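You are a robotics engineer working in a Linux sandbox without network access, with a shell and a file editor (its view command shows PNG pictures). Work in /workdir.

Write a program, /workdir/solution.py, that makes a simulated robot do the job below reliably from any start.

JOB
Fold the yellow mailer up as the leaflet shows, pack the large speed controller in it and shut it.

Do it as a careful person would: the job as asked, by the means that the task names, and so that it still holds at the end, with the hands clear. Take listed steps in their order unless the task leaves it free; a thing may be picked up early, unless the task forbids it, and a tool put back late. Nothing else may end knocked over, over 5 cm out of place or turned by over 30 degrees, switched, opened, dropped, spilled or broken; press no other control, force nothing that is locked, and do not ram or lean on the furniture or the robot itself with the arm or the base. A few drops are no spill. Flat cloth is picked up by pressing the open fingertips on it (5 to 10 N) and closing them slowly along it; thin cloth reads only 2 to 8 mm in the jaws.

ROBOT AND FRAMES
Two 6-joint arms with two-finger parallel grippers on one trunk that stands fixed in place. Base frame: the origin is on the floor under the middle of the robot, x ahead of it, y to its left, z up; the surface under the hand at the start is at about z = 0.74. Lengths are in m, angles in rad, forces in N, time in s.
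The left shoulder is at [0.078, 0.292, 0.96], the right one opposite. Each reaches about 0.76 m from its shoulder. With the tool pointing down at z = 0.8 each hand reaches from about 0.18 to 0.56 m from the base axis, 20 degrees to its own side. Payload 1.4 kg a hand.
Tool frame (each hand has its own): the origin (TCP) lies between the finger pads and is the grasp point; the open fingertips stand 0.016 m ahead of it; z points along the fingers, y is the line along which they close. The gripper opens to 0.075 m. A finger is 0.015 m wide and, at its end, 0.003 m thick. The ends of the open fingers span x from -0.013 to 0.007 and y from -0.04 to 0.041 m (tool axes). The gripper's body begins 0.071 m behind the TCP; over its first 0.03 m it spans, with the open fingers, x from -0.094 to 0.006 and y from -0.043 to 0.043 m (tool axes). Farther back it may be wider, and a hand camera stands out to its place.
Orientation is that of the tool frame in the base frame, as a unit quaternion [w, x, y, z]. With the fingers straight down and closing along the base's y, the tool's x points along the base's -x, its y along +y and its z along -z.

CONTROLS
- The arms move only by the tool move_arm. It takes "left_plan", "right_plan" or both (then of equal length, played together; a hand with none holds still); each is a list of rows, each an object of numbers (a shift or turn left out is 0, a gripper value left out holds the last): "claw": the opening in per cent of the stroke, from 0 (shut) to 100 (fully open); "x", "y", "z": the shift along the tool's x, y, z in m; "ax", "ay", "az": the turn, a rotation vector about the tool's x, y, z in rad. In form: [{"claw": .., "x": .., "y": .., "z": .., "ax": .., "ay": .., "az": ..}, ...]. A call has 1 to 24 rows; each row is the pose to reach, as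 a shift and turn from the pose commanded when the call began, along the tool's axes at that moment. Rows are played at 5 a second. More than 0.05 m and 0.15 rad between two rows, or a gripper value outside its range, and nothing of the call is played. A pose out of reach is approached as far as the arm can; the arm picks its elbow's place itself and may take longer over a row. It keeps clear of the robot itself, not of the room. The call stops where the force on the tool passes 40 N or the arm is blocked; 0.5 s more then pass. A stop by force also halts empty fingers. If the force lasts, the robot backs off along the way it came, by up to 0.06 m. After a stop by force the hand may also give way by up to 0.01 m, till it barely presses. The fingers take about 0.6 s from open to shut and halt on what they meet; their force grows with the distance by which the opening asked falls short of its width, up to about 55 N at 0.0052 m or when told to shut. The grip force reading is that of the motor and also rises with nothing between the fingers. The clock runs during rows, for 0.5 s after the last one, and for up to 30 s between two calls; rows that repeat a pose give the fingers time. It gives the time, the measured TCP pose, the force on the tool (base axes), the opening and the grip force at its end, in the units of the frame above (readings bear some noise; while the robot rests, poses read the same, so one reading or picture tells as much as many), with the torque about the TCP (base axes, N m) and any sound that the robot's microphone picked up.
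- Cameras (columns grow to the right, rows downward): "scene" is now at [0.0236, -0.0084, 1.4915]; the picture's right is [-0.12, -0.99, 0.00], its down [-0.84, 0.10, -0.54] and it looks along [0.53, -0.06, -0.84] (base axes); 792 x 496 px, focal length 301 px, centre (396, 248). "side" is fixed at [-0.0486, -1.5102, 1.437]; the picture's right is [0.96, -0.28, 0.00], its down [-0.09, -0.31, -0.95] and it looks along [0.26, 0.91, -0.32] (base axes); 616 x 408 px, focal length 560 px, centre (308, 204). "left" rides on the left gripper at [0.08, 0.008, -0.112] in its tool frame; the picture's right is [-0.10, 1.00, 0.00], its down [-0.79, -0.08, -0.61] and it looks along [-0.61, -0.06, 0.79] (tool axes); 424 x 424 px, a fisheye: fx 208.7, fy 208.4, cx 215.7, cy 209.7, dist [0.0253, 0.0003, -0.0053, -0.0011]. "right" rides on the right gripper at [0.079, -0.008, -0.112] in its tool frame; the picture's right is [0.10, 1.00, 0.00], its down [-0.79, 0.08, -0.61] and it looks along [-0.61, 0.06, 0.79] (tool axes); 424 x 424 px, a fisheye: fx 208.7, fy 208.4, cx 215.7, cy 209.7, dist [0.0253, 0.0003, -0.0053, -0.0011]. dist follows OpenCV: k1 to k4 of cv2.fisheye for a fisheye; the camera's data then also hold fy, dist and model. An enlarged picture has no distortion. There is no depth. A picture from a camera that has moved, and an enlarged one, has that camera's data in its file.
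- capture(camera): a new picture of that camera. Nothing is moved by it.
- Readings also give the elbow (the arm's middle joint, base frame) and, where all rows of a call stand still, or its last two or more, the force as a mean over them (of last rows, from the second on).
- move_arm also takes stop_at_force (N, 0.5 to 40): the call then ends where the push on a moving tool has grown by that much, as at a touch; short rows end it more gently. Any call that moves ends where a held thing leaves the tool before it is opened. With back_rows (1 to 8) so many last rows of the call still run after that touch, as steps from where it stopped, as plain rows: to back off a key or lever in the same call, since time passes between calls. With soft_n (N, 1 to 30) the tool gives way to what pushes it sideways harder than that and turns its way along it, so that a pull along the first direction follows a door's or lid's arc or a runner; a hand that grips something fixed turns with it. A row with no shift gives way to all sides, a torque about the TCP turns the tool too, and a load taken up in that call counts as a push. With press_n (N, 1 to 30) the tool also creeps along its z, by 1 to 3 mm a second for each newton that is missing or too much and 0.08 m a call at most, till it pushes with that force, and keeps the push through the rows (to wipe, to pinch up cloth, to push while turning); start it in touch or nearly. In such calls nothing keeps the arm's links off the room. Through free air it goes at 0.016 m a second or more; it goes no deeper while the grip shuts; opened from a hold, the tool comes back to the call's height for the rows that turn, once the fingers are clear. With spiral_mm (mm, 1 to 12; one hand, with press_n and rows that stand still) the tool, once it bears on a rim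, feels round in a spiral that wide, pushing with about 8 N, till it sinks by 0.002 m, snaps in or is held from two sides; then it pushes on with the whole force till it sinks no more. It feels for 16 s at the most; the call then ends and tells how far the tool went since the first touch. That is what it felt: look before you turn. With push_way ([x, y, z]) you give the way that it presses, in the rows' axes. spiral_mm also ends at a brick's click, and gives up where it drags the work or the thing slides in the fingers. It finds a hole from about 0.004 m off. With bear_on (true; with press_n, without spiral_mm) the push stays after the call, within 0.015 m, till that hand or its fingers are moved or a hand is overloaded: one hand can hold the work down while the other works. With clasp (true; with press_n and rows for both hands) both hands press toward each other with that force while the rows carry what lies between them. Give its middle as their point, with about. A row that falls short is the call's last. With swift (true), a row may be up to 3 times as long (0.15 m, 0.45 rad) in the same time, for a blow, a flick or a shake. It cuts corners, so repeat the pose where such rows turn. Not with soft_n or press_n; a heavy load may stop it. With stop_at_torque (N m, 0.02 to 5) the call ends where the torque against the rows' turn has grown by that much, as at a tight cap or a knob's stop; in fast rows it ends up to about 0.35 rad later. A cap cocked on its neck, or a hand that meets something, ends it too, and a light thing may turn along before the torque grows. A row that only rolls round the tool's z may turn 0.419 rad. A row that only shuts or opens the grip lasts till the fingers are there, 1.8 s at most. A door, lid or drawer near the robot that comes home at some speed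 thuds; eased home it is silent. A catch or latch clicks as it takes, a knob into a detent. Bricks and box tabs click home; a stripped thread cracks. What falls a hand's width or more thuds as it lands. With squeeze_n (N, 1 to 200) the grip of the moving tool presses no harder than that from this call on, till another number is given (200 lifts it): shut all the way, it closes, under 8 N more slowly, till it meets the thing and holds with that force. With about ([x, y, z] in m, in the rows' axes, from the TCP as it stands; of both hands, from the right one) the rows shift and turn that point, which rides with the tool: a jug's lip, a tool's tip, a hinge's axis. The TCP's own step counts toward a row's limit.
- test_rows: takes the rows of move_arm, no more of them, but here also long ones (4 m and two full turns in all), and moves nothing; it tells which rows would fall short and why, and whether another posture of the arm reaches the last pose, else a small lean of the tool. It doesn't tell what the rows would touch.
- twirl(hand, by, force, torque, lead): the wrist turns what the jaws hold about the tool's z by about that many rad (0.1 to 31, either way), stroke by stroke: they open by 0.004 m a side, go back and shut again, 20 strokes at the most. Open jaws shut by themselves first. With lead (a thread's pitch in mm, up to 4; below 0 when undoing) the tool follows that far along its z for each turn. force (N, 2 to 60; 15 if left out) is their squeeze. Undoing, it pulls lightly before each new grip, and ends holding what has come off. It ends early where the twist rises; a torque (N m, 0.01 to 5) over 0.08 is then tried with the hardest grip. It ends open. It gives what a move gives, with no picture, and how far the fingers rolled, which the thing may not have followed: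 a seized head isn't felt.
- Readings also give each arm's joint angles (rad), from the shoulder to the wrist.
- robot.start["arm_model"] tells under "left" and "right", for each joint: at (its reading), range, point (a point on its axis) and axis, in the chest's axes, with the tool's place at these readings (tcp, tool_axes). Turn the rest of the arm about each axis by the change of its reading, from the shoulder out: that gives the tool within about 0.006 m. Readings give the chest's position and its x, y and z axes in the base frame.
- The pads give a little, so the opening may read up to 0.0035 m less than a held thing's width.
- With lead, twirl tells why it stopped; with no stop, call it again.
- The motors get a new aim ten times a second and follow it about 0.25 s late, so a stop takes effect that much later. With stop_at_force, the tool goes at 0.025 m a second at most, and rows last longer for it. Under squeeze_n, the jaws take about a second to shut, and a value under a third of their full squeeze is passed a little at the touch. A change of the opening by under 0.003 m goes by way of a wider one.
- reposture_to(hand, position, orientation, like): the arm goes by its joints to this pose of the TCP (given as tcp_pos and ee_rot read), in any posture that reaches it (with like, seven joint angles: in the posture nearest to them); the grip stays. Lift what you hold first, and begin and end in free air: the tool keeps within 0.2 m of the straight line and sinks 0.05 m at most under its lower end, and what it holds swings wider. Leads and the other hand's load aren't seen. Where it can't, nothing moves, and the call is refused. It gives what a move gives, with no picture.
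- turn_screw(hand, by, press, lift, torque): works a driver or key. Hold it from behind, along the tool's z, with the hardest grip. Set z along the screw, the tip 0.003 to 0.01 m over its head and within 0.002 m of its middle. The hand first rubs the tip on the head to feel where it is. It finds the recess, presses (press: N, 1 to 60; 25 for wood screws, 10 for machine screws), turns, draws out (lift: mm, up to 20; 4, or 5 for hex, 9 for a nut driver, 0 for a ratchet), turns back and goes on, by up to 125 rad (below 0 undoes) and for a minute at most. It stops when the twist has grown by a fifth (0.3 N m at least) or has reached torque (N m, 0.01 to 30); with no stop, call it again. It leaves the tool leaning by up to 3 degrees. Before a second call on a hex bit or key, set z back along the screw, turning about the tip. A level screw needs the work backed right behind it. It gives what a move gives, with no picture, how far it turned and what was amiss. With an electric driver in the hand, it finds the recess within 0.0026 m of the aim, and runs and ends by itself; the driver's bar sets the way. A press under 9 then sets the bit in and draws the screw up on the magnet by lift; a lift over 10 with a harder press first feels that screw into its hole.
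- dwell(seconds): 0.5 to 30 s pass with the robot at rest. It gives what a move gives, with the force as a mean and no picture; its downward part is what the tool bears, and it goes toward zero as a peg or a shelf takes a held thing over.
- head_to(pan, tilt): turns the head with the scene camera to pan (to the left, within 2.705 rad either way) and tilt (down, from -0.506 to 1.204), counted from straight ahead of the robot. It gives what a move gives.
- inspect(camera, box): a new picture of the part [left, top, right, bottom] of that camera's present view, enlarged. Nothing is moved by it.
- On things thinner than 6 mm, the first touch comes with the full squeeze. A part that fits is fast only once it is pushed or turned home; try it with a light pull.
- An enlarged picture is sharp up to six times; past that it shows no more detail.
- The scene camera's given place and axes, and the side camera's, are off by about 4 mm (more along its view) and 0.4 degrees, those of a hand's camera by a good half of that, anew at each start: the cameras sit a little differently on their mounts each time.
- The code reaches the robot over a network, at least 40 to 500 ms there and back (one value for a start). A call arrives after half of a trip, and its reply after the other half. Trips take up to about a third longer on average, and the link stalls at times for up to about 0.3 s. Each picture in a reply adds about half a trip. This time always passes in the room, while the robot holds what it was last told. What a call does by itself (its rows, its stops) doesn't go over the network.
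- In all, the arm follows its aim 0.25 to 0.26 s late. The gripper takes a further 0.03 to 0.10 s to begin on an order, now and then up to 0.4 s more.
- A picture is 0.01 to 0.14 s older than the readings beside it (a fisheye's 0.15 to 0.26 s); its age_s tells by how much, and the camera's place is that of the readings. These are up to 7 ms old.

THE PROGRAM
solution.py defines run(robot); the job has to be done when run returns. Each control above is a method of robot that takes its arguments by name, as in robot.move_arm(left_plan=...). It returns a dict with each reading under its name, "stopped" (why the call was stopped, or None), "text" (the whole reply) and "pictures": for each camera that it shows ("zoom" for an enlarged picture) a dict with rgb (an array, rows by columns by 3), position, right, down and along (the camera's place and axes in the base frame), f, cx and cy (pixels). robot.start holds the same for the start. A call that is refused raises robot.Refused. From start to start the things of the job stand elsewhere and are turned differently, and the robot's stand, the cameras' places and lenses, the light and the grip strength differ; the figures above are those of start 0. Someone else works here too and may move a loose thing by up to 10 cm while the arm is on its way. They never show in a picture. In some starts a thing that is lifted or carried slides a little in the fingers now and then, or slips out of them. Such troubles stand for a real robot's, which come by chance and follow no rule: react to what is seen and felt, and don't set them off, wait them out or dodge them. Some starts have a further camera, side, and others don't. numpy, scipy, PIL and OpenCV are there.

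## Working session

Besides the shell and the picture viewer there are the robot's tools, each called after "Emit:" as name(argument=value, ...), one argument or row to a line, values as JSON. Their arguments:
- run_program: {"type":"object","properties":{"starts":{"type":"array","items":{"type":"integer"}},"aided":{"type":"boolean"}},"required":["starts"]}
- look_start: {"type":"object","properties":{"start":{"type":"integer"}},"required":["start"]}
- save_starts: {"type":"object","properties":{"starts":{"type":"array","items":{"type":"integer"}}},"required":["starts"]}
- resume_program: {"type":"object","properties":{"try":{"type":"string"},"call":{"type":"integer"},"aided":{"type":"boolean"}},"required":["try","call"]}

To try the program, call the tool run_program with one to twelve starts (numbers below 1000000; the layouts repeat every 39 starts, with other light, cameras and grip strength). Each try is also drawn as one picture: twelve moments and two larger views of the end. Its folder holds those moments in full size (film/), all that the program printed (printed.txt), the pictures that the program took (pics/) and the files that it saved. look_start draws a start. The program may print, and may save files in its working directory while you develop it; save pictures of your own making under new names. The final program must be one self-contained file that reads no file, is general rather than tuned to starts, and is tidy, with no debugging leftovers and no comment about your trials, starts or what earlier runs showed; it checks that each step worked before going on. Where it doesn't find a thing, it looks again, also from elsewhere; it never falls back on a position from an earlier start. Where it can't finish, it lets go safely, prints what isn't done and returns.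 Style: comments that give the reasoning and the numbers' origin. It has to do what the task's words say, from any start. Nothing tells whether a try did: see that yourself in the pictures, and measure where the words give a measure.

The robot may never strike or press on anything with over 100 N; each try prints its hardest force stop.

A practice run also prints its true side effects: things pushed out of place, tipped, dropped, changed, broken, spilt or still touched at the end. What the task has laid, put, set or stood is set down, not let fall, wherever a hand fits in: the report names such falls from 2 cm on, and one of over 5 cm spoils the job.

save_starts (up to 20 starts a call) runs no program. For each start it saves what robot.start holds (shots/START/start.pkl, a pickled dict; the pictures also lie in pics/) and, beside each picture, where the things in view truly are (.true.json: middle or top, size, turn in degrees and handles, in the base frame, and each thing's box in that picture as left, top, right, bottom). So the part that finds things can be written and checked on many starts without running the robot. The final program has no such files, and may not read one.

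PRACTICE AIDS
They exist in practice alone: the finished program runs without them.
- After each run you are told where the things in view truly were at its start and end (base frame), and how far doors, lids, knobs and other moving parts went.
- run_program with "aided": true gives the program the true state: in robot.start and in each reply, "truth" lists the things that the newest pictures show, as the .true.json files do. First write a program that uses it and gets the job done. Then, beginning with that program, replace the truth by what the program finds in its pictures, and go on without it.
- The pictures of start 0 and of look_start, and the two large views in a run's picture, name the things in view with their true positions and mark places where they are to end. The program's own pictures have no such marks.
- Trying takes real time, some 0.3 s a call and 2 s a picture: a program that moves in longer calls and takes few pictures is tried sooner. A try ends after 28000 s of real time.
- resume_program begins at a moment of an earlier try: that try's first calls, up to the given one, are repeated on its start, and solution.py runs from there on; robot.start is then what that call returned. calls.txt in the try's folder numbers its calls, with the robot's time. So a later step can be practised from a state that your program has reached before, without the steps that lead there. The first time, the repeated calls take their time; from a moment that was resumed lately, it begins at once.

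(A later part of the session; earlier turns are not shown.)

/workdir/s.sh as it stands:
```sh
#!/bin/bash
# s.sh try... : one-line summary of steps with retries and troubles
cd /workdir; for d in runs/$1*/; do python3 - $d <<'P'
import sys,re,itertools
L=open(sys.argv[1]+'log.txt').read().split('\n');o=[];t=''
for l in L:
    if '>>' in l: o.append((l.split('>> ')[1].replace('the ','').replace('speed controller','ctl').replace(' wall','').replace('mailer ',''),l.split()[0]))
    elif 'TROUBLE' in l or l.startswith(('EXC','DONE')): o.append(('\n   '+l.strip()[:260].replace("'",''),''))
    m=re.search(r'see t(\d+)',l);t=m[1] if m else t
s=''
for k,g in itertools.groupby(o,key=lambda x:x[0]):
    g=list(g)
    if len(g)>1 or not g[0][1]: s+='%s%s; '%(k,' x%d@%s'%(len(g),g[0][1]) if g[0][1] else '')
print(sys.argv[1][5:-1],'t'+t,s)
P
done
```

Emit:
run_program(
  starts=[0,9,16,23],
  aided=true,
)

```text
start 0: the program ran to its end; ended at 533 s after 234 calls; force stops 0; side effects: none; picture: runs/083_start0/film.png
truly, at the start (base frame, m): yellow mailer middle [0.349, 0.117, 0.741], turned -29.0 degrees; large speed controller middle [0.391, -0.152, 0.758], turned 13.0 degrees; yellow mailer inside top [0.351, 0.121, 0.743], turned -29.0 degrees; orange lead middle [0.27, -0.465, 0.743]; orange plug middle [0.267, -0.348, 0.746], turned 0.0 degrees; blue lead middle [0.325, -0.465, 0.743]; blue plug middle [0.322, -0.348, 0.746], turned 0.0 degrees; red lead middle [0.215, -0.465, 0.743]; red plug middle [0.212, -0.351, 0.746], turned 0.0 degrees; yellow mailer left outer wall middle [0.253, 0.171, 0.741], turned to -0.0 degrees (shut 90.0, open 0.0); yellow mailer left back ear middle [0.298, 0.234, 0.741], turned to 0.0 degrees (shut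 90.0, open 0.0); yellow mailer left wall top middle [0.227, 0.186, 0.741], turned to -0.0 degrees (shut 90.0, open 0.0); yellow mailer left inner wall middle [0.202, 0.2, 0.741], turned to -0.0 degrees (shut 90.0, open 0.0); yellow mailer left front ear middle [0.223, 0.101, 0.741], turned to -0.0 degrees (shut 90.0, open 0.0); yellow mailer back wall middle [0.388, 0.185, 0.741], turned to -0.0 degrees (shut 90.0, open 0.0); orange plug middle [0.267, -0.581, 0.746], turned -180.0 degrees
truly, at the end (base frame, m): yellow mailer middle [0.3, 0.065, 0.742], turned -87.0 degrees; large speed controller middle [0.568, -0.086, 0.758], turned 10.0 degrees; yellow mailer inside top [0.304, 0.065, 0.743], turned -87.0 degrees; orange plug middle [0.267, -0.348, 0.746], turned 0.0 degrees; blue plug middle [0.322, -0.348, 0.746], turned 0.0 degrees; red plug middle [0.212, -0.351, 0.746], turned 0.0 degrees; orange lead middle [0.27, -0.465, 0.743]; blue lead middle [0.325, -0.465, 0.743]; red lead middle [0.215, -0.465, 0.743]; yellow mailer left inner wall middle [0.291, 0.233, 0.746], turned to 8.9 degrees (shut 90.0, open 0.0); yellow mailer left wall top middle [0.293, 0.205, 0.742], turned to 1.1 degrees (shut 90.0, open 0.0); orange plug middle [0.267, -0.581, 0.746], turned -180.0 degrees; blue plug middle [0.322, -0.581, 0.746], turned -180.0 degrees; yellow mailer left outer wall middle [0.294, 0.175, 0.742], turned to 0.0 degrees (shut 90.0, open 0.0); red plug middle [0.212, -0.579, 0.746], turned -180.0 degrees; yellow mailer left front ear middle [0.218, 0.163, 0.742], turned to 1.2 degrees (shut 90.0, open 0.0)
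truly, parts that move: yellow mailer left outer wall turns from 90 (shut) to 0 (open) degrees: -0 at the start, -0.3 to 1.6 on the way, 0 at the end; yellow mailer left back ear turns from 90 (shut) to 0 (open) degrees: 0 at the start, 0 to 15.7 on the way, 0.6 at the end; yellow mailer left wall top turns from 90 (shut) to 0 (open) degrees: -0 at the start, -0 to 10 on the way, 1.1 at the end; yellow mailer left inner wall turns from 90 (shut) to 0 (open) degrees: -0 at the start, -0 to 25.4 on the way, 8.9 at the end; yellow mailer left front ear turns from 90 (shut) to 0 (open) degrees: -0 at the start, -0 to 1.8 on the way, 1.2 at the end; yellow mailer back wall turns from 90 (shut) to 0 (open) degrees: -0 at the start, -0.2 to 26.2 on the way, 6.8 at the end; yellow mailer left lid wing turns from 90 (shut) to 0 (open) degrees: 0 at the start, 0 to 0.1 on the way, 0.1 at the end; yellow mailer tuck flap turns from 90 (shut) to 0 (open) degrees: -0 at the start, -0 to -0 on the way, -0 at the end

start 9: the program ran to its end; ended at 930 s after 346 calls; force stops 0; side effects: none; picture: runs/083_start9/film.png
truly, at the start (base frame, m): yellow mailer middle [0.369, 0.152, 0.741], turned -103.0 degrees; large speed controller middle [0.403, -0.091, 0.758], turned 120.0 degrees; yellow mailer inside top [0.373, 0.152, 0.743], turned -103.0 degrees; orange plug middle [0.367, -0.481, 0.746], turned 180.0 degrees; yellow mailer left front ear middle [0.318, 0.27, 0.741], turned to -0.0 degrees (shut 90.0, open 0.0); blue plug middle [0.422, -0.481, 0.746], turned 180.0 degrees; red plug middle [0.312, -0.479, 0.746], turned 180.0 degrees; yellow mailer left outer wall middle [0.394, 0.26, 0.741], turned to -0.0 degrees (shut 90.0, open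 0.0); yellow mailer left wall top middle [0.401, 0.289, 0.741], turned to -0.0 degrees (shut 90.0, open 0.0); yellow mailer left inner wall middle [0.408, 0.317, 0.741], turned to -0.0 degrees (shut 90.0, open 0.0); orange lead middle [0.37, -0.365, 0.743]; red lead middle [0.315, -0.365, 0.743]; blue lead middle [0.425, -0.365, 0.743]; yellow mailer front wall middle [0.293, 0.17, 0.741], turned to 0.0 degrees (shut 90.0, open 0.0); yellow mailer left back ear middle [0.467, 0.234, 0.741], turned to 0.0 degrees (shut 90.0, open 0.0); yellow mailer back wall middle [0.445, 0.134, 0.741], turned to -0.0 degrees (shut 90.0, open 0.0)
truly, at the end (base frame, m): yellow mailer middle [0.39, 0.077, 0.741], turned -89.0 degrees; large speed controller middle [0.569, -0.084, 0.758], turned 100.0 degrees; yellow mailer inside top [0.394, 0.077, 0.743], turned -89.0 degrees; yellow mailer left inner wall middle [0.387, 0.246, 0.746], turned to 8.4 degrees (shut 90.0, open 0.0); orange plug middle [0.367, -0.249, 0.746], turned 0.0 degrees; red plug middle [0.312, -0.251, 0.746], turned 0.0 degrees; blue plug middle [0.422, -0.249, 0.746], turned 0.0 degrees; yellow mailer left wall top middle [0.388, 0.217, 0.742], turned to 0.3 degrees (shut 90.0, open 0.0); yellow mailer left lid wing middle [0.447, 0.169, 0.845], turned to 0.0 degrees (shut 90.0, open 0.0); yellow mailer right lid wing middle [0.45, -0.013, 0.845], turned to 1.3 degrees (shut 90.0, open 0.0); yellow mailer right wall top middle [0.391, -0.003, 0.794], turned to 91.5 degrees (shut 90.0, open 0.0); yellow mailer left outer wall middle [0.388, 0.187, 0.742], turned to 0.1 degrees (shut 90.0, open 0.0); yellow mailer left front ear middle [0.358, 0.159, 0.768], turned to 84.8 degrees (shut 90.0, open 0.0);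 yellow mailer right outer wall middle [0.391, -0.006, 0.768], turned to 89.4 degrees (shut 90.0, open 0.0); yellow mailer right front ear middle [0.361, -0.003, 0.768], turned to 89.4 degrees (shut 90.0, open 0.0); yellow mailer left back ear middle [0.42, 0.159, 0.768], turned to 86.2 degrees (shut 90.0, open 0.0)
truly, parts that move: yellow mailer left front ear turns from 90 (shut) to 0 (open) degrees: -0 at the start, -32.5 to 149.5 on the way, 84.8 at the end; yellow mailer left outer wall turns from 90 (shut) to 0 (open) degrees: -0 at the start, -0.2 to 0.9 on the way, 0.1 at the end; yellow mailer left wall top turns from 90 (shut) to 0 (open) degrees: -0 at the start, -0 to 11.3 on the way, 0.3 at the end; yellow mailer left inner wall turns from 90 (shut) to 0 (open) degrees: -0 at the start, -0 to 25.8 on the way, 8.4 at the end; yellow mailer front wall turns from 90 (shut) to 0 (open) degrees: 0 at the start, 0 to 147.9 on the way, 87.4 at the end; yellow mailer left back ear turns from 90 (shut) to 0 (open) degrees: 0 at the start, -26.9 to 151.4 on the way, 86.2 at the end; yellow mailer back wall turns from 90 (shut) to 0 (open) degrees: -0 at the start, -0 to 147.7 on the way, 86.3 at the end; yellow mailer lid turns from 90 (shut) to 0 (open) degrees: -0 at the start, -1 to 7.9 on the way, -0.6 at the end

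start 16: the program ran to its end; ended at 1090 s after 486 calls; force stops 0; side effects: none; picture: runs/083_start16/film.png
truly, at the start (base frame, m): yellow mailer middle [0.453, 0.212, 0.741], turned -103.0 degrees; large speed controller middle [0.568, -0.142, 0.758], turned -18.0 degrees; yellow mailer inside top [0.457, 0.212, 0.743], turned -103.0 degrees; red lead middle [0.365, -0.415, 0.743]; red plug middle [0.362, -0.301, 0.746], turned 0.0 degrees; yellow mailer front wall middle [0.378, 0.23, 0.741], turned to 0.0 degrees (shut 90.0, open 0.0); orange lead middle [0.42, -0.415, 0.743]; red plug middle [0.362, -0.529, 0.746], turned 180.0 degrees; yellow mailer right front ear middle [0.355, 0.131, 0.741], turned to -0.0 degrees (shut 90.0, open 0.0); orange plug middle [0.417, -0.299, 0.746], turned 0.0 degrees; yellow mailer left front ear middle [0.402, 0.33, 0.741], turned to -0.0 degrees (shut 90.0, open 0.0); orange plug middle [0.417, -0.531, 0.746], turned 180.0 degrees; blue lead middle [0.475, -0.415, 0.743]; blue plug middle [0.472, -0.299, 0.746], turned 0.0 degrees; yellow mailer right outer wall middle [0.428, 0.105, 0.741], turned to -0.0 degrees (shut 90.0, open 0.0); yellow mailer left outer wall middle [0.478, 0.32, 0.741], turned to -0.0 degrees (shut 90.0, open 0.0)
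truly, at the end (base frame, m): yellow mailer middle [0.398, 0.059, 0.741], turned -81.0 degrees; large speed controller middle [0.409, 0.058, 0.761], turned 8.0 degrees; yellow mailer inside top [0.402, 0.06, 0.743], turned -81.0 degrees; red lead middle [0.365, -0.415, 0.743]; red plug middle [0.362, -0.301, 0.746], turned 0.0 degrees; orange lead middle [0.42, -0.415, 0.743]; orange plug middle [0.417, -0.299, 0.746], turned 0.0 degrees; red plug middle [0.362, -0.529, 0.746], turned 180.0 degrees; blue lead middle [0.475, -0.415, 0.743]; blue plug middle [0.472, -0.299, 0.746], turned 0.0 degrees; orange plug middle [0.417, -0.531, 0.746], turned 180.0 degrees; yellow mailer left wall top middle [0.386, 0.139, 0.795], turned to 84.7 degrees (shut 90.0, open 0.0); yellow mailer left front ear middle [0.354, 0.134, 0.769], turned to 89.4 degrees (shut 90.0, open 0.0); yellow mailer left outer wall middle [0.386, 0.142, 0.768], turned to 89.5 degrees (shut 90.0, open 0.0); yellow mailer left inner wall middle [0.387, 0.135, 0.769], turned to 94.5 degrees (shut 90.0, open 0.0); blue plug middle [0.472, -0.531, 0.746], turned 180.0 degrees
truly, parts that move: yellow mailer front wall turns from 90 (shut) to 0 (open) degrees: 0 at the start, 0 to 141 on the way, 83.2 at the end; yellow mailer right front ear turns from 90 (shut) to 0 (open) degrees: -0 at the start, -13.4 to 148.2 on the way, 89.4 at the end; yellow mailer left front ear turns from 90 (shut) to 0 (open) degrees: -0 at the start, -13.4 to 150.8 on the way, 89.4 at the end; yellow mailer right outer wall turns from 90 (shut) to 0 (open) degrees: -0 at the start, -0.8 to 90.5 on the way, 89.6 at the end; yellow mailer left outer wall turns from 90 (shut) to 0 (open) degrees: -0 at the start, -0.2 to 90.5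 on the way, 89.5 at the end; yellow mailer left wall top turns from 90 (shut) to 0 (open) degrees: -0 at the start, -0 to 99.4 on the way, 84.7 at the end; yellow mailer left inner wall turns from 90 (shut) to 0 (open) degrees: -0 at the start, -0 to 99.9 on the way, 94.5 at the end; yellow mailer back wall turns from 90 (shut) to 0 (open) degrees: -0 at the start, -0 to 150.7 on the way, 91.4 at the end

start 23: the program ran to its end; ended at 511 s after 248 calls; force stops 0; side effects: none; picture: runs/083_start23/film.png
truly, at the start (base frame, m): yellow mailer middle [0.326, 0.329, 0.741], turned -105.0 degrees; large speed controller middle [0.286, -0.036, 0.758], turned -164.0 degrees; yellow mailer inside top [0.33, 0.328, 0.743], turned -105.0 degrees; yellow mailer right inner wall middle [0.281, 0.166, 0.741], turned to -0.0 degrees (shut 90.0, open 0.0); yellow mailer right wall top middle [0.289, 0.194, 0.741], turned to -0.0 degrees (shut 90.0, open 0.0); yellow mailer right outer wall middle [0.297, 0.223, 0.741], turned to -0.0 degrees (shut 90.0, open 0.0); yellow mailer front wall middle [0.251, 0.349, 0.741], turned to 0.0 degrees (shut 90.0, open 0.0); yellow mailer right back ear middle [0.373, 0.21, 0.741], turned to 0.0 degrees (shut 90.0, open 0.0); yellow mailer right front ear middle [0.225, 0.251, 0.741], turned to -0.0 degrees (shut 90.0, open 0.0); yellow mailer left front ear middle [0.279, 0.448, 0.741], turned to -0.0 degrees (shut 90.0, open 0.0); yellow mailer left outer wall middle [0.355, 0.435, 0.741], turned to -0.0 degrees (shut 90.0, open 0.0); yellow mailer back wall middle [0.401, 0.308, 0.741], turned to -0.0 degrees (shut 90.0, open 0.0); yellow mailer left wall top middle [0.363, 0.463, 0.741], turned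 to -0.0 degrees (shut 90.0, open 0.0); orange plug middle [0.267, -0.199, 0.746], turned 0.0 degrees; yellow mailer right lid wing middle [0.451, 0.2, 0.741], turned to 0.0 degrees (shut 90.0, open 0.0); red plug middle [0.212, -0.201, 0.746], turned 0.0 degrees
truly, at the end (base frame, m): yellow mailer middle [0.307, 0.077, 0.742], turned -90.0 degrees; large speed controller middle [0.569, -0.085, 0.758], turned 101.0 degrees; yellow mailer inside top [0.311, 0.077, 0.743], turned -90.0 degrees; orange plug middle [0.267, -0.431, 0.746], turned 180.0 degrees; blue plug middle [0.322, -0.431, 0.746], turned 180.0 degrees; orange lead middle [0.27, -0.315, 0.743]; red plug middle [0.212, -0.429, 0.746], turned 180.0 degrees; blue lead middle [0.325, -0.315, 0.743]; red lead middle [0.215, -0.315, 0.743]; yellow mailer left inner wall middle [0.308, 0.246, 0.745], turned to 5.2 degrees (shut 90.0, open 0.0); yellow mailer left wall top middle [0.307, 0.217, 0.742], turned to 1.2 degrees (shut 90.0, open 0.0); orange plug middle [0.267, -0.199, 0.746], turned 0.0 degrees; blue plug middle [0.322, -0.199, 0.746], turned 0.0 degrees; red plug middle [0.212, -0.201, 0.746], turned 0.0 degrees; yellow mailer left outer wall middle [0.307, 0.187, 0.742], turned to 0.0 degrees (shut 90.0, open 0.0); yellow mailer left front ear middle [0.231, 0.18, 0.742], turned to 0.9 degrees (shut 90.0, open 0.0)
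truly, parts that move: yellow mailer right inner wall turns from 90 (shut) to 0 (open) degrees: -0 at the start, -0 to 31.2 on the way, 9.7 at the end; yellow mailer right wall top turns from 90 (shut) to 0 (open) degrees: -0 at the start, -0.1 to 4.2 on the way, 1 at the end; yellow mailer right outer wall turns from 90 (shut) to 0 (open) degrees: -0 at the start, -0.3 to -0 on the way, -0 at the end; yellow mailer front wall turns from 90 (shut) to 0 (open) degrees: 0 at the start, 0 to 0.4 on the way, 0.4 at the end; yellow mailer right back ear turns from 90 (shut) to 0 (open) degrees: 0 at the start, 0 to 0 on the way, 0 at the end; yellow mailer right front ear turns from 90 (shut) to 0 (open) degrees: -0 at the start, -0 to 0.2 on the way, 0.2 at the end; yellow mailer left front ear turns from 90 (shut) to 0 (open) degrees: -0 at the start, -0 to 1 on the way, 0.9 at the end; yellow mailer left outer wall turns from 90 (shut) to 0 (open) degrees: -0 at the start, -0.2 to 0.6 on the way, 0 at the end
```

```bash
cd /workdir; ./s.sh 083; grep -h " cal " runs/083*/log.txt | cut -d' ' -f3- | tr -d '.' | tr '\n' ';'
```

```text
083_start0 t530 
   TROUBLE [stroke, slide, move, follow, follow, play, g, call] Refused(row 2 steps farther than a row can; nothing moved); 
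   TROUBLE [stroke, slide, move, follow, follow, play, g, call] Refused(row 2 steps farther than a row can; nothing moved); slide into reach x2@75; 
   TROUBLE [pry, pry, press, swing, follow, follow] Failed("stopped in row 13 (left hand): the arm was blocked (arm near t; 
   TROUBLE [pry, pry, press, swing, follow, follow] Failed("stopped in row 14 (left hand): the arm was blocked (arm near t; 
   TROUBLE [pry, pry, press, swing, follow, follow] Failed("stopped in row 14 (left hand): the arm was blocked (arm near t; 
   TROUBLE [pry, pry, press, swing, follow, follow] Failed("stopped in row 13 (left hand): the arm was blocked (arm near t; 
   TROUBLE [pry, pry, press, swing, follow, follow] Failed("stopped in row 13 (left hand): the arm was blocked (arm near t; 
   TROUBLE [pry, pry, press, swing, follow, follow] Failed("stopped in row 13 (left hand): the arm was blocked (arm near t; 
   TROUBLE [pry, pry, press, swing, follow, follow] Failed("stopped in row 13 (left hand): the arm was blocked (arm near t; 
   EXC [(experiment, 2027), (do_job, 1849), (raise_front, 1960), (raise_front, 1462), (ensure, 1993), (ensure, 1120)] Failed("could not pry up the front wall: stopped in row 13 (left hand): the arm was blocked (arm near the robots body); the commande; 
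083_start16 t1076 slide into reach x2@24; pry up front x3@115; 
   TROUBLE [lift, move] Failed(the left hand cannot reach [0.575, 0.215, 0.838]); 
   TROUBLE [fold, swing] Failed(the left hand cannot reach [0.585, 0.21, 0.824]); shut lid x2@415; 
   DONE; 
083_start23 t509 
   TROUBLE [stroke, slide, move, follow, follow] Failed(a hand fell short); slide into reach x2@53; loosen back x2@108; 
   TROUBLE [pry, pry, press, move, follow, follow] Failed(a hand fell short); 
   TROUBLE [pry, pry, press, move, follow, follow] Failed(a hand fell short); 
   TROUBLE [pry, pry, press, move, follow, follow] Failed(a hand fell short); 
   TROUBLE [pry, pry, press, move, follow, follow] Failed(a hand fell short); 
   TROUBLE [pry, pry, press, settle, move, follow, follow] Failed(a hand fell short); 
   TROUBLE [pry, pry, press, move, follow, follow] Failed(a hand fell short); 
   TROUBLE [pry, pry, press, move, follow, follow] Failed(a hand fell short); 
   EXC [(experiment, 2027), (do_job, 1849), (raise_front, 1960), (raise_front, 1462), (ensure, 1993), (ensure, 1120)] Failed(could not pry up the front wall: a hand fell short); 
083_start9 t924 
   TROUBLE [set_aside] Failed(the speed controller is no longer where it was); pry up front x3@140; lock right x3@279; 
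   EXC [(experiment, 2027), (do_job, 1857), (fold_side, 1662), (ensure, 1993), (ensure, 1120)] Failed(could not lock the right wall: it did not stay so); 
left 4 moved [ 8  6 -0] res 14;right 4 moved [ 12  -8 -11] res 16;left 9 moved [ 4 -4  1] res 19;right 8 moved [ 6 -5  0] res 19;left 4 moved [ 8 -7  4] res 06;right 4 moved [10 -9  1] res 15;left 9 moved [-0  2  1] res 16;right 7 moved [ 2  1 -3] res 09;left 4 moved [ 5 -1  9] res 05;right 4 moved [ 5 16 17] res 16;left 9 moved [ 2 -0 -3] res 19;right 7 moved [ 2  1 -1] res 11;left 4 moved [ 6 -3 11] res 05;right 4 moved [8 4 5] res 18;left 9 moved [0 2 0] res 14;right 7 moved [1 1 1] res 11;
```

```bash
cd /workdir && wc -l src/*.py dev/dev.py && cat src/10_core.py
```

```text
   398 src/10_core.py
   218 src/20_vision.py
   209 src/30_mailer.py
    89 src/35_table.py
   417 src/40_job.py
   530 src/50_steps.py
    11 src/60_run.py
   153 dev/dev.py
  2025 total
"""Fold the yellow roll-end mailer, pack the speed controller in it and shut it."""
import re
from contextlib import suppress
from functools import cache
from itertools import product

import cv2
import numpy as np
from scipy.ndimage import gaussian_filter1d
from scipy.optimize import least_squares
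from scipy.spatial.transform import Rotation

MM = 1e-3
TABLE = 0.74            # height of the table top, from the robot's description
HANDS = ("left", "right")
OTHER = {"left": "right", "right": "left"}
SIDE = {"left": -1, "right": 1}
STROKE = 75.0           # mm between the fully open fingers
X, Y, Z = np.eye(3)


class Failed(Exception):
    """A step that could not be done; the text says which."""


# ---------------------------------------------------------------- geometry

def unit(v):
    v = np.asarray(v, float)
    return v / (np.linalg.norm(v, axis=-1, keepdims=True) + 1e-12)


def skew(a):
    return np.array([[0, -a[2], a[1]], [a[2], 0, -a[0]], [-a[1], a[0], 0]])


def rot(vector):
    """Rotation matrix of a rotation vector."""
    return cv2.Rodrigues(np.asarray(vector, float))[0]


def rotvec(matrix):
    return Rotation.from_matrix(matrix).as_rotvec()


def turn(axis, degrees):
    return rot(np.asarray(axis) * np.radians(degrees))


def from_quaternion(q):
    return Rotation.from_quat([q[1], q[2], q[3], q[0]]).as_matrix()


def wrap(degrees):
    return (degrees + 180) % 360 - 180


# ---------------------------------------------------------------- one arm

JOINTS = [0, 1, 3, 4, 5, 6]             # the third of the seven readings is a dummy
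TIP = np.array([0, 0, 16 * MM])         # the fingertips' end in the tool frame
# Joint servo stiffness (N m/rad): the wrist is much softer than the rest.
STIFFNESS = np.array([80., 80, 80, 10, 10, 10])
# How far (rad) a joint trails its command through friction, going up and going down, and
# how much more per N m that it bears.  Typical readings; each arm refines them from its own.
TRAIL = np.array([[6.5, 6, 2, 17, 19, 13], [6.5, 10, 9, 16, 18, 14]]) * MM
TRAIL_PER_LOAD = np.array([0, 2.3, 2.3, 0, 0, 0]) * MM
WRIST_LAG = np.array([0, 0, 0, 0.4, 0.4, 0.4])  # rows by which a joint lags behind the others
# Typical difference between a joint and its motor's reading: sag per N m of weight,
# wind-up per rad of trail, and play (rad).  Calibration adds what differs from these.
SAG = np.array([0, 1, 1, 15, 15, 15]) * MM
WIND_UP = -np.array([0.1, 0.08, 0.05, 0.15, 0.15, 0.15])
PLAY = -np.array([2.3, 0, 0, 1, 1.5, 2.5]) * MM
PLAY_TRAIL = np.array([2.5, 2.5, 2.5, 5, 5, 5]) * MM
MIN_ELBOW = 0.55        # the elbow is straight at 0.24 rad, and the arm erratic near there


def winding(trail):
    """The trail that counts for wind-up: in the wrist, only a fifth of what exceeds friction."""
    return trail - np.repeat([0, 0.8], 3) * (trail - np.clip(trail, -0.03, 0.03))


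class Arm:
    """Kinematics of one arm and a learnt correction from its readings to its true pose.

    Poses are those of the fingertips' end.  "Joints" without more said are free of
    wind-up and play: what the motors would read if they pushed neither way.
    """

    def __init__(self, start, name):
        self.name = name
        model = start["arm_model"][name]
        axes, origin = np.array(start["chest axes"]).T, np.array(start["chest position"])
        self.q0 = np.array(model["at"])[JOINTS]
        self.limits = np.array(model["range"])[JOINTS] + [0.07, -0.07]  # room for the lead
        self.limits[2, 0] = MIN_ELBOW
        self.points = np.array(model["point"])[JOINTS] @ axes.T + origin
        self.axes = unit(np.array(model["axis"])[JOINTS] @ axes.T)
        self.R0 = rot(rotvec(axes @ np.array(model["tool_axes"]).T))
        self.p0 = axes @ np.array(model["tcp"]) + origin + self.R0 @ TIP
        camera = Picture(start["pictures"][name])
        self.mount = self.R0.T @ (camera.p - self.p0), self.R0.T @ camera.R
        self.reading = self.q0.copy()
        self.command = self.q0.copy()
        self.stopped = False        # since a stop, the command is known only roughly
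        self.trail = TRAIL.copy()
        self.gap = STROKE
        self.width = start[name + "_width"] / MM
        self.force = np.zeros(3)
        self.sightings = []
        self.errors = np.zeros(self.error_terms(self.q0, np.zeros(6))[2].shape[1])
        self.goal = Goal(name, *self.pose(), self.gap)

    def chain(self, q):
        """Nominal tip pose, Jacobian and joint places at the joint angles q."""
        R, t = np.eye(3), np.zeros(3)
        axes, points = np.empty((6, 3)), np.empty((6, 3))
        for i in range(6):
            axes[i], points[i] = R @ self.axes[i], R @ self.points[i] + t
            R = R @ rot(self.axes[i] * (q[i] - self.q0[i]))
            t = points[i] - R @ self.points[i]
        p = R @ self.p0 + t
        return p, R @ self.R0, np.vstack([np.cross(axes, p - points).T, axes.T]), points

    @staticmethod
    def weight(p, R, J, at):
        """The torque (N m) of the arm's weight on each joint, from what chain gives."""
        masses = ((1.5, (at[1] + at[2]) / 2), (1.0, (at[2] + at[3]) / 2), (0.45, at[4]),
                  (0.4, at[5]), (0.7, p + R @ [-0.044, 0, -0.105]))     # kg, rough guesses
        weight = np.zeros(6)
        for link, (mass, place) in enumerate(masses, start=2):
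            moments = np.cross(place - at[:link], -9.81 * mass * Z)
            weight[:link] += np.sum(moments * J[3:, :link].T, axis=1)
        return weight

    def lead(self, q, way, push):
        """How far the command must lie from q to overcome friction this way and to push."""
        p, R, J, at = self.chain(q)
        load = J[:3].T @ push / STIFFNESS
        # The robot counts as blocked when some 0.14 m or 0.45 rad off its command.
        load /= max(1, np.linalg.norm(J[:3] @ load) / 0.105, np.linalg.norm(J[3:] @ load) / 0.33)
        borne = np.abs(load * STIFFNESS - self.weight(p, R, J, at))
        return load + way * (np.where(way > 0, *self.trail) + TRAIL_PER_LOAD * borne)

    def error_terms(self, q, trail):
        """The expected pose at readings q, and how each unknown error would shift it.

        Columns are scaled to the size that each error may have: the camera's mount (six
        columns, which move the camera alone), the joints' zeros, the arm's foot, the two
        long links, and the joints' sag, wind-up and play.
        """
        p, R, J, at = self.chain(q)
        weight = self.weight(p, R, J, at)
        play, trail = np.tanh(trail / PLAY_TRAIL), winding(trail)
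        shift = J @ (SAG * weight + WIND_UP * trail + PLAY * play)
        nil = np.zeros((3, 3))
        terms = np.hstack([
            np.block([[R * 2.2 * MM, skew(R @ self.mount[0]) @ R * 0.004], [nil, R * 0.004]]),
            J * [0.015, 0.015, 0.015, 0.04, 0.04, 0.04],
            np.block([[np.eye(3) * 0.01, -skew(p - at[0]) * 0.01], [nil, np.eye(3) * 0.01]]),
            np.vstack([np.diff(at[1:4], axis=0).T * 0.005, nil[:, :2]]),
            J * weight * SAG * 0.5, J * trail * 0.05, J * play * PLAY * 0.5])
        return p + shift[:3], rot(shift[3:]) @ R, terms, J

    def true_pose(self, q, trail=np.zeros(6)):
        p, R, terms, J = self.error_terms(q, trail)
        shift = terms[:, 6:] @ self.errors[6:]
        return p + shift[:3], rot(shift[3:]) @ R, J

    def pose(self):
        """Where the fingertips are now."""
        return self.true_pose(self.reading, self.command - self.reading)[:2]

    def camera_pose(self):
        p, R, terms, _ = self.error_terms(self.reading, self.command - self.reading)
        shift = terms @ self.errors
        R = rot(shift[3:]) @ R
        return p + shift[:3] + R @ self.mount[0], R @ self.mount[1]

    def slack(self, trail):
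        """By how much the joints differ from their readings at this trail."""
        return ((WIND_UP + 0.05 * self.errors[-12:-6]) * winding(trail)
                + PLAY * (1 + 0.5 * self.errors[-6:]) * np.tanh(trail / PLAY_TRAIL))

    def joints(self):
        return self.reading + self.slack(self.command - self.reading)

    def learn(self, camera_p, camera_R):
        """Refine the errors with one measured pose of the hand's camera (ridge regression)."""
        p, R, terms, _ = self.error_terms(self.reading, self.command - self.reading)
        seen_R = camera_R @ self.mount[1].T
        miss = np.r_[camera_p - seen_R @ self.mount[0] - p, rotvec(seen_R @ R.T)]
        scale = 1 / np.repeat([0.6 * MM, 0.003], 3)     # scatter that the model leaves
        self.sightings.append((terms * scale[:, None], miss * scale))
        A, b = (np.concatenate(part) for part in zip(*self.sightings))
        self.errors = np.linalg.solve(A.T @ A + np.eye(A.shape[1]), A.T @ b)

    def solve(self, p, R, seed):
        """Joints that truly put the tips at (p, R), or None where there are none."""
        q = np.array(seed)
        for _ in range(30):
            now_p, now_R, J = self.true_pose(q)
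            miss = np.r_[p - now_p, rotvec(R @ now_R.T)]
            step = np.linalg.solve(J.T @ J + 1e-6 * np.eye(6), J.T @ miss)
            q += step * min(1, 0.4 / (np.abs(step).max() + 1e-12))
            if np.abs(miss).max() < 5e-4:
                inside = np.all(q > self.limits[:, 0]) and np.all(q < self.limits[:, 1])
                return q if inside else None
            q[2] = max(q[2], 0.35)
        return None


class Goal:
    """A pose for a hand's fingertips, the gap (mm) between them and a force (N) to exert."""

    def __init__(self, hand, p, R, gap=0, push=(0, 0, 0)):
        self.hand, self.R, self.gap = hand, R, gap
        self.p, self.push = np.array(p, float), np.array(push, float)

    def but(self, shift=(0, 0, 0), **changes):
        """The same goal, shifted by so many mm and with these fields changed."""
        return Goal(**{**vars(self), "p": self.p + np.asarray(shift) * MM, **changes})

    def toward(self, other, part):
        return other.but(p=self.p + part * (other.p - self.p),
                         R=rot(part * rotvec(other.R @ self.R.T)) @ self.R,
                         push=self.push + part * (other.push - self.push))


# ---------------------------------------------------------------- both arms in motion

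class Motion:
    """Plays paths of the fingertips, leading each joint by its friction."""

    def __init__(self, robot):
        self.robot = robot
        self.arms = {name: Arm(robot.start, name) for name in HANDS}
        self.options = {}           # for the next call of move_arm
        self.heard = []
        self.carrying = False

    def reach(self, goal, seed=None):
        arm = self.arms[goal.hand]
        return arm.solve(goal.p, goal.R, arm.joints() if seed is None else seed)

    def must_reach(self, goal, seed=None):
        joints = self.reach(goal, seed)
        if joints is None:
            raise Failed(f"the {goal.hand} hand cannot reach {goal.p.round(3).tolist()}")
        return joints

    def move(self, speed, *paths, free=False):
        """Take a hand along straight lines through a list of goals, at speed mm/s.

        The paths of two hands have equally many goals and keep step.
        """
        paths = [[path] if isinstance(path, Goal) else path for path in paths]
        arms = [self.arms[path[0].hand] for path in paths]
        tracks = [[(arm.joints(), arm.goal)] for arm in arms]
        for goals in zip(*paths):
            legs = [(track[-1][1], goal) for track, goal in zip(tracks, goals)]
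            # A turn counts as the way of a point 100 mm from the tips; rows last 0.2 s.
            rows = max(max(np.linalg.norm(b.p - a.p) / (0.2 * speed * MM),
                           np.linalg.norm(rotvec(b.R @ a.R.T)) / min(0.002 * speed, 0.12))
                       for a, b in legs)
            rows = max(1, int(np.ceil(rows - 0.1)))
            for track, (a, b) in zip(tracks, legs):
                for row in range(1, rows + 1):
                    between = a.toward(b, row / rows)
                    track.append((self.must_reach(between, track[-1][0]), between))
        self.follow({arm.name: track[1:] for arm, track in zip(arms, tracks)}, free)

    def swing(self, *goals):
        """Take hands through free air to their goals, joint by joint."""
        ways = [(goal, self.arms[goal.hand].joints(), self.must_reach(goal)) for goal in goals]
        rows = 3 + int(max(np.linalg.norm(end - now) for _, now, end in ways) / 0.16)
        parts = (1 - np.cos(np.pi * np.arange(1, rows + 1) / rows)) / 2
        # The fingers close only when they are well away from what they may have been round.
        self.follow({goal.hand: [(now + part * (end - now), goal if part > 0.5 else
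                                  goal.but(gap=max(goal.gap, self.arms[goal.hand].gap)))
                                 for part in parts] for goal, now, end in ways}, free=True)
        for goal in goals:
            if self.arms[goal.hand].stopped:
                self.restate_command(goal.hand)

    def grip(self, h, gap, **options):
        """Work the fingers alone."""
        arm = self.arms[h]
        arm.goal = arm.goal.but(gap=gap)
        self.play({h: [(arm.command, gap)]}, **options)

    def wait(self, seconds):
        self.read(self.robot.dwell(seconds=seconds))

    def restate_command(self, h):
        """Rows count from the last command, which a stop resets: give it again outright."""
        arm = self.arms[h]
        p, R = arm.chain(arm.command)[:2]
        try:
            self.read(self.robot.reposture_to(
                hand=h, position=(p - R @ TIP).tolist(),
                orientation=np.roll(Rotation.from_matrix(R).as_quat(), 1).tolist()))
            arm.stopped = False
        except self.robot.Refused:
            pass            # nothing has moved; the next swing tries again

    def settle(self, *hands, within=1.2):
        """Repeat the last goals till the tips are within so many mm of them."""
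        for _ in range(3):
            arms = [self.arms[h] for h in hands]
            off = [a.goal for a in arms if np.linalg.norm(a.pose()[0] - a.goal.p) > within * MM]
            if off:
                self.move(60, *off, free=True)

    def follow(self, tracks, free):
        """Turn joint tracks into commands that allow for friction and force, and play them.

        Where a track ends in free air, what it misses by corrects the arm's idea of friction.
        """
        plans, last_ways = {}, {}
        for h, track in tracks.items():
            arm = self.arms[h]
            # A first row takes up the slack; the last step is eased out and then held.
            track = [(arm.joints(), arm.goal.but(gap=track[0][1].gap))] + track
            track.insert(-1, (0.25 * track[-2][0] + 0.75 * track[-1][0], track[-1][1]))
            rates = np.gradient([q for q, _ in track], axis=0)
            ways = np.clip(rates / 0.0005, -1, 1)
            rates[[0, -1]] = 0
            plans[h] = []
            for (q, goal), way, rate in zip(track, ways, rates):
                lead = arm.lead(q, way, goal.push)
                plans[h].append((q + lead - arm.slack(lead) + WRIST_LAG * rate, goal.gap))
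            plans[h].append(plans[h][-1])
            arm.goal, last_ways[h] = track[-1][1], ways[-1]
        count = len(next(iter(plans.values())))
        for part in np.array_split(np.arange(count), -(-count // 24)):
            self.play({h: [plan[i] for i in part] for h, plan in plans.items()})
        for h, way in last_ways.items() if free else ():
            short = np.clip((tracks[h][-1][0] - self.arms[h].joints()) * way, -0.008, 0.008)
            self.arms[h].trail += 0.4 * short * [way == 1, way == -1]

    def play(self, plans, **options):
        """One call of move_arm with rows given as (commanded joints, gap)."""
        calls = {}
        for h, plan in plans.items():
            arm = self.arms[h]
            stations = [(*arm.chain(q)[:2], gap) for q, gap in [(arm.command, arm.gap), *plan]]
            p0, R0, _ = stations[0]
            calls[h + "_plan"] = rows = []
            for (last_p, last_R, last_gap), (p, R, gap) in zip(stations, stations[1:]):
                step = np.r_[R0.T @ (p - R @ TIP - p0) + TIP, rotvec(R0.T @ R)]
                rows.append(dict(zip(("x", "y", "z", "ax", "ay", "az"), map(float, step))))
                if gap != last_gap:
                    rows[-1]["claw"] = float(100 * gap / STROKE)
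                # Swift rows may turn by over 0.15 rad, which a change of lead can need.
                if np.linalg.norm(rotvec(last_R.T @ R)) > 0.145 or np.linalg.norm(p - last_p) > 0.045:
                    options["swift"] = True
        reply = self.robot.move_arm(**calls, **options, **self.options)
        for h, plan in plans.items():
            self.arms[h].command, self.arms[h].gap = plan[-1]
        self.options = {}
        self.read(reply)
        self.heard += re.findall(r"heard: (\w+)", reply["text"])
        if reply["stopped"] or "out of reach" in reply["text"]:
            # A stop resets the commands of both arms, also of one that only holds.
            row = re.search(r"row (\d+)", str(reply["stopped"]))
            rest = {h: plan[int(row.group(1)) - 1 if row else -1:] or plan[-1:]
                    for h, plan in plans.items()}
            count = len(next(iter(rest.values())))
            for h, arm in self.arms.items():
                rest.setdefault(h, [(arm.command, arm.gap)] * count)
                arm.command, arm.stopped = arm.reading.copy(), True
            if "held thing left" in str(reply["stopped"]) and not self.carrying:
                # Card that gives way between the fingers reads as a lost thing: go on.
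                self.ramp({h: plan[0] for h, plan in rest.items()})
                return self.play(rest)
            for arm in self.arms.values():
                arm.goal = Goal(arm.name, *arm.pose(), arm.gap)
            raise Failed(reply["stopped"] or "a hand fell short")

    def ramp(self, rows):
        """Bring the commands to these (joints, gap) in a few steps, however far off they are."""
        plans = {}
        for h, (q, gap) in rows.items():
            arm = self.arms[h]
            plans[h] = [(arm.command + part * (q - arm.command), gap) for part in (0.2, 0.6, 1)]
            arm.gap = -1        # a stop halts the fingers too, so they are told afresh
        self.play(plans)

    def read(self, reply):
        for h, arm in self.arms.items():
            # The TCP's place is given ten times finer than the joint angles: use both.
            q = np.array(reply[h + "_joint angles"])[JOINTS]
            p, R, J, _ = arm.chain(q)
            miss = np.array(reply[h + "_tcp_pos"]) + R @ TIP - p
            arm.reading = q + J[:3].T @ np.linalg.solve(J[:3] @ J[:3].T + 0.01 * np.eye(3), miss)
            arm.width = reply[h + "_width"] / MM
            arm.force = np.array(reply[h + "_contact_force"])
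```

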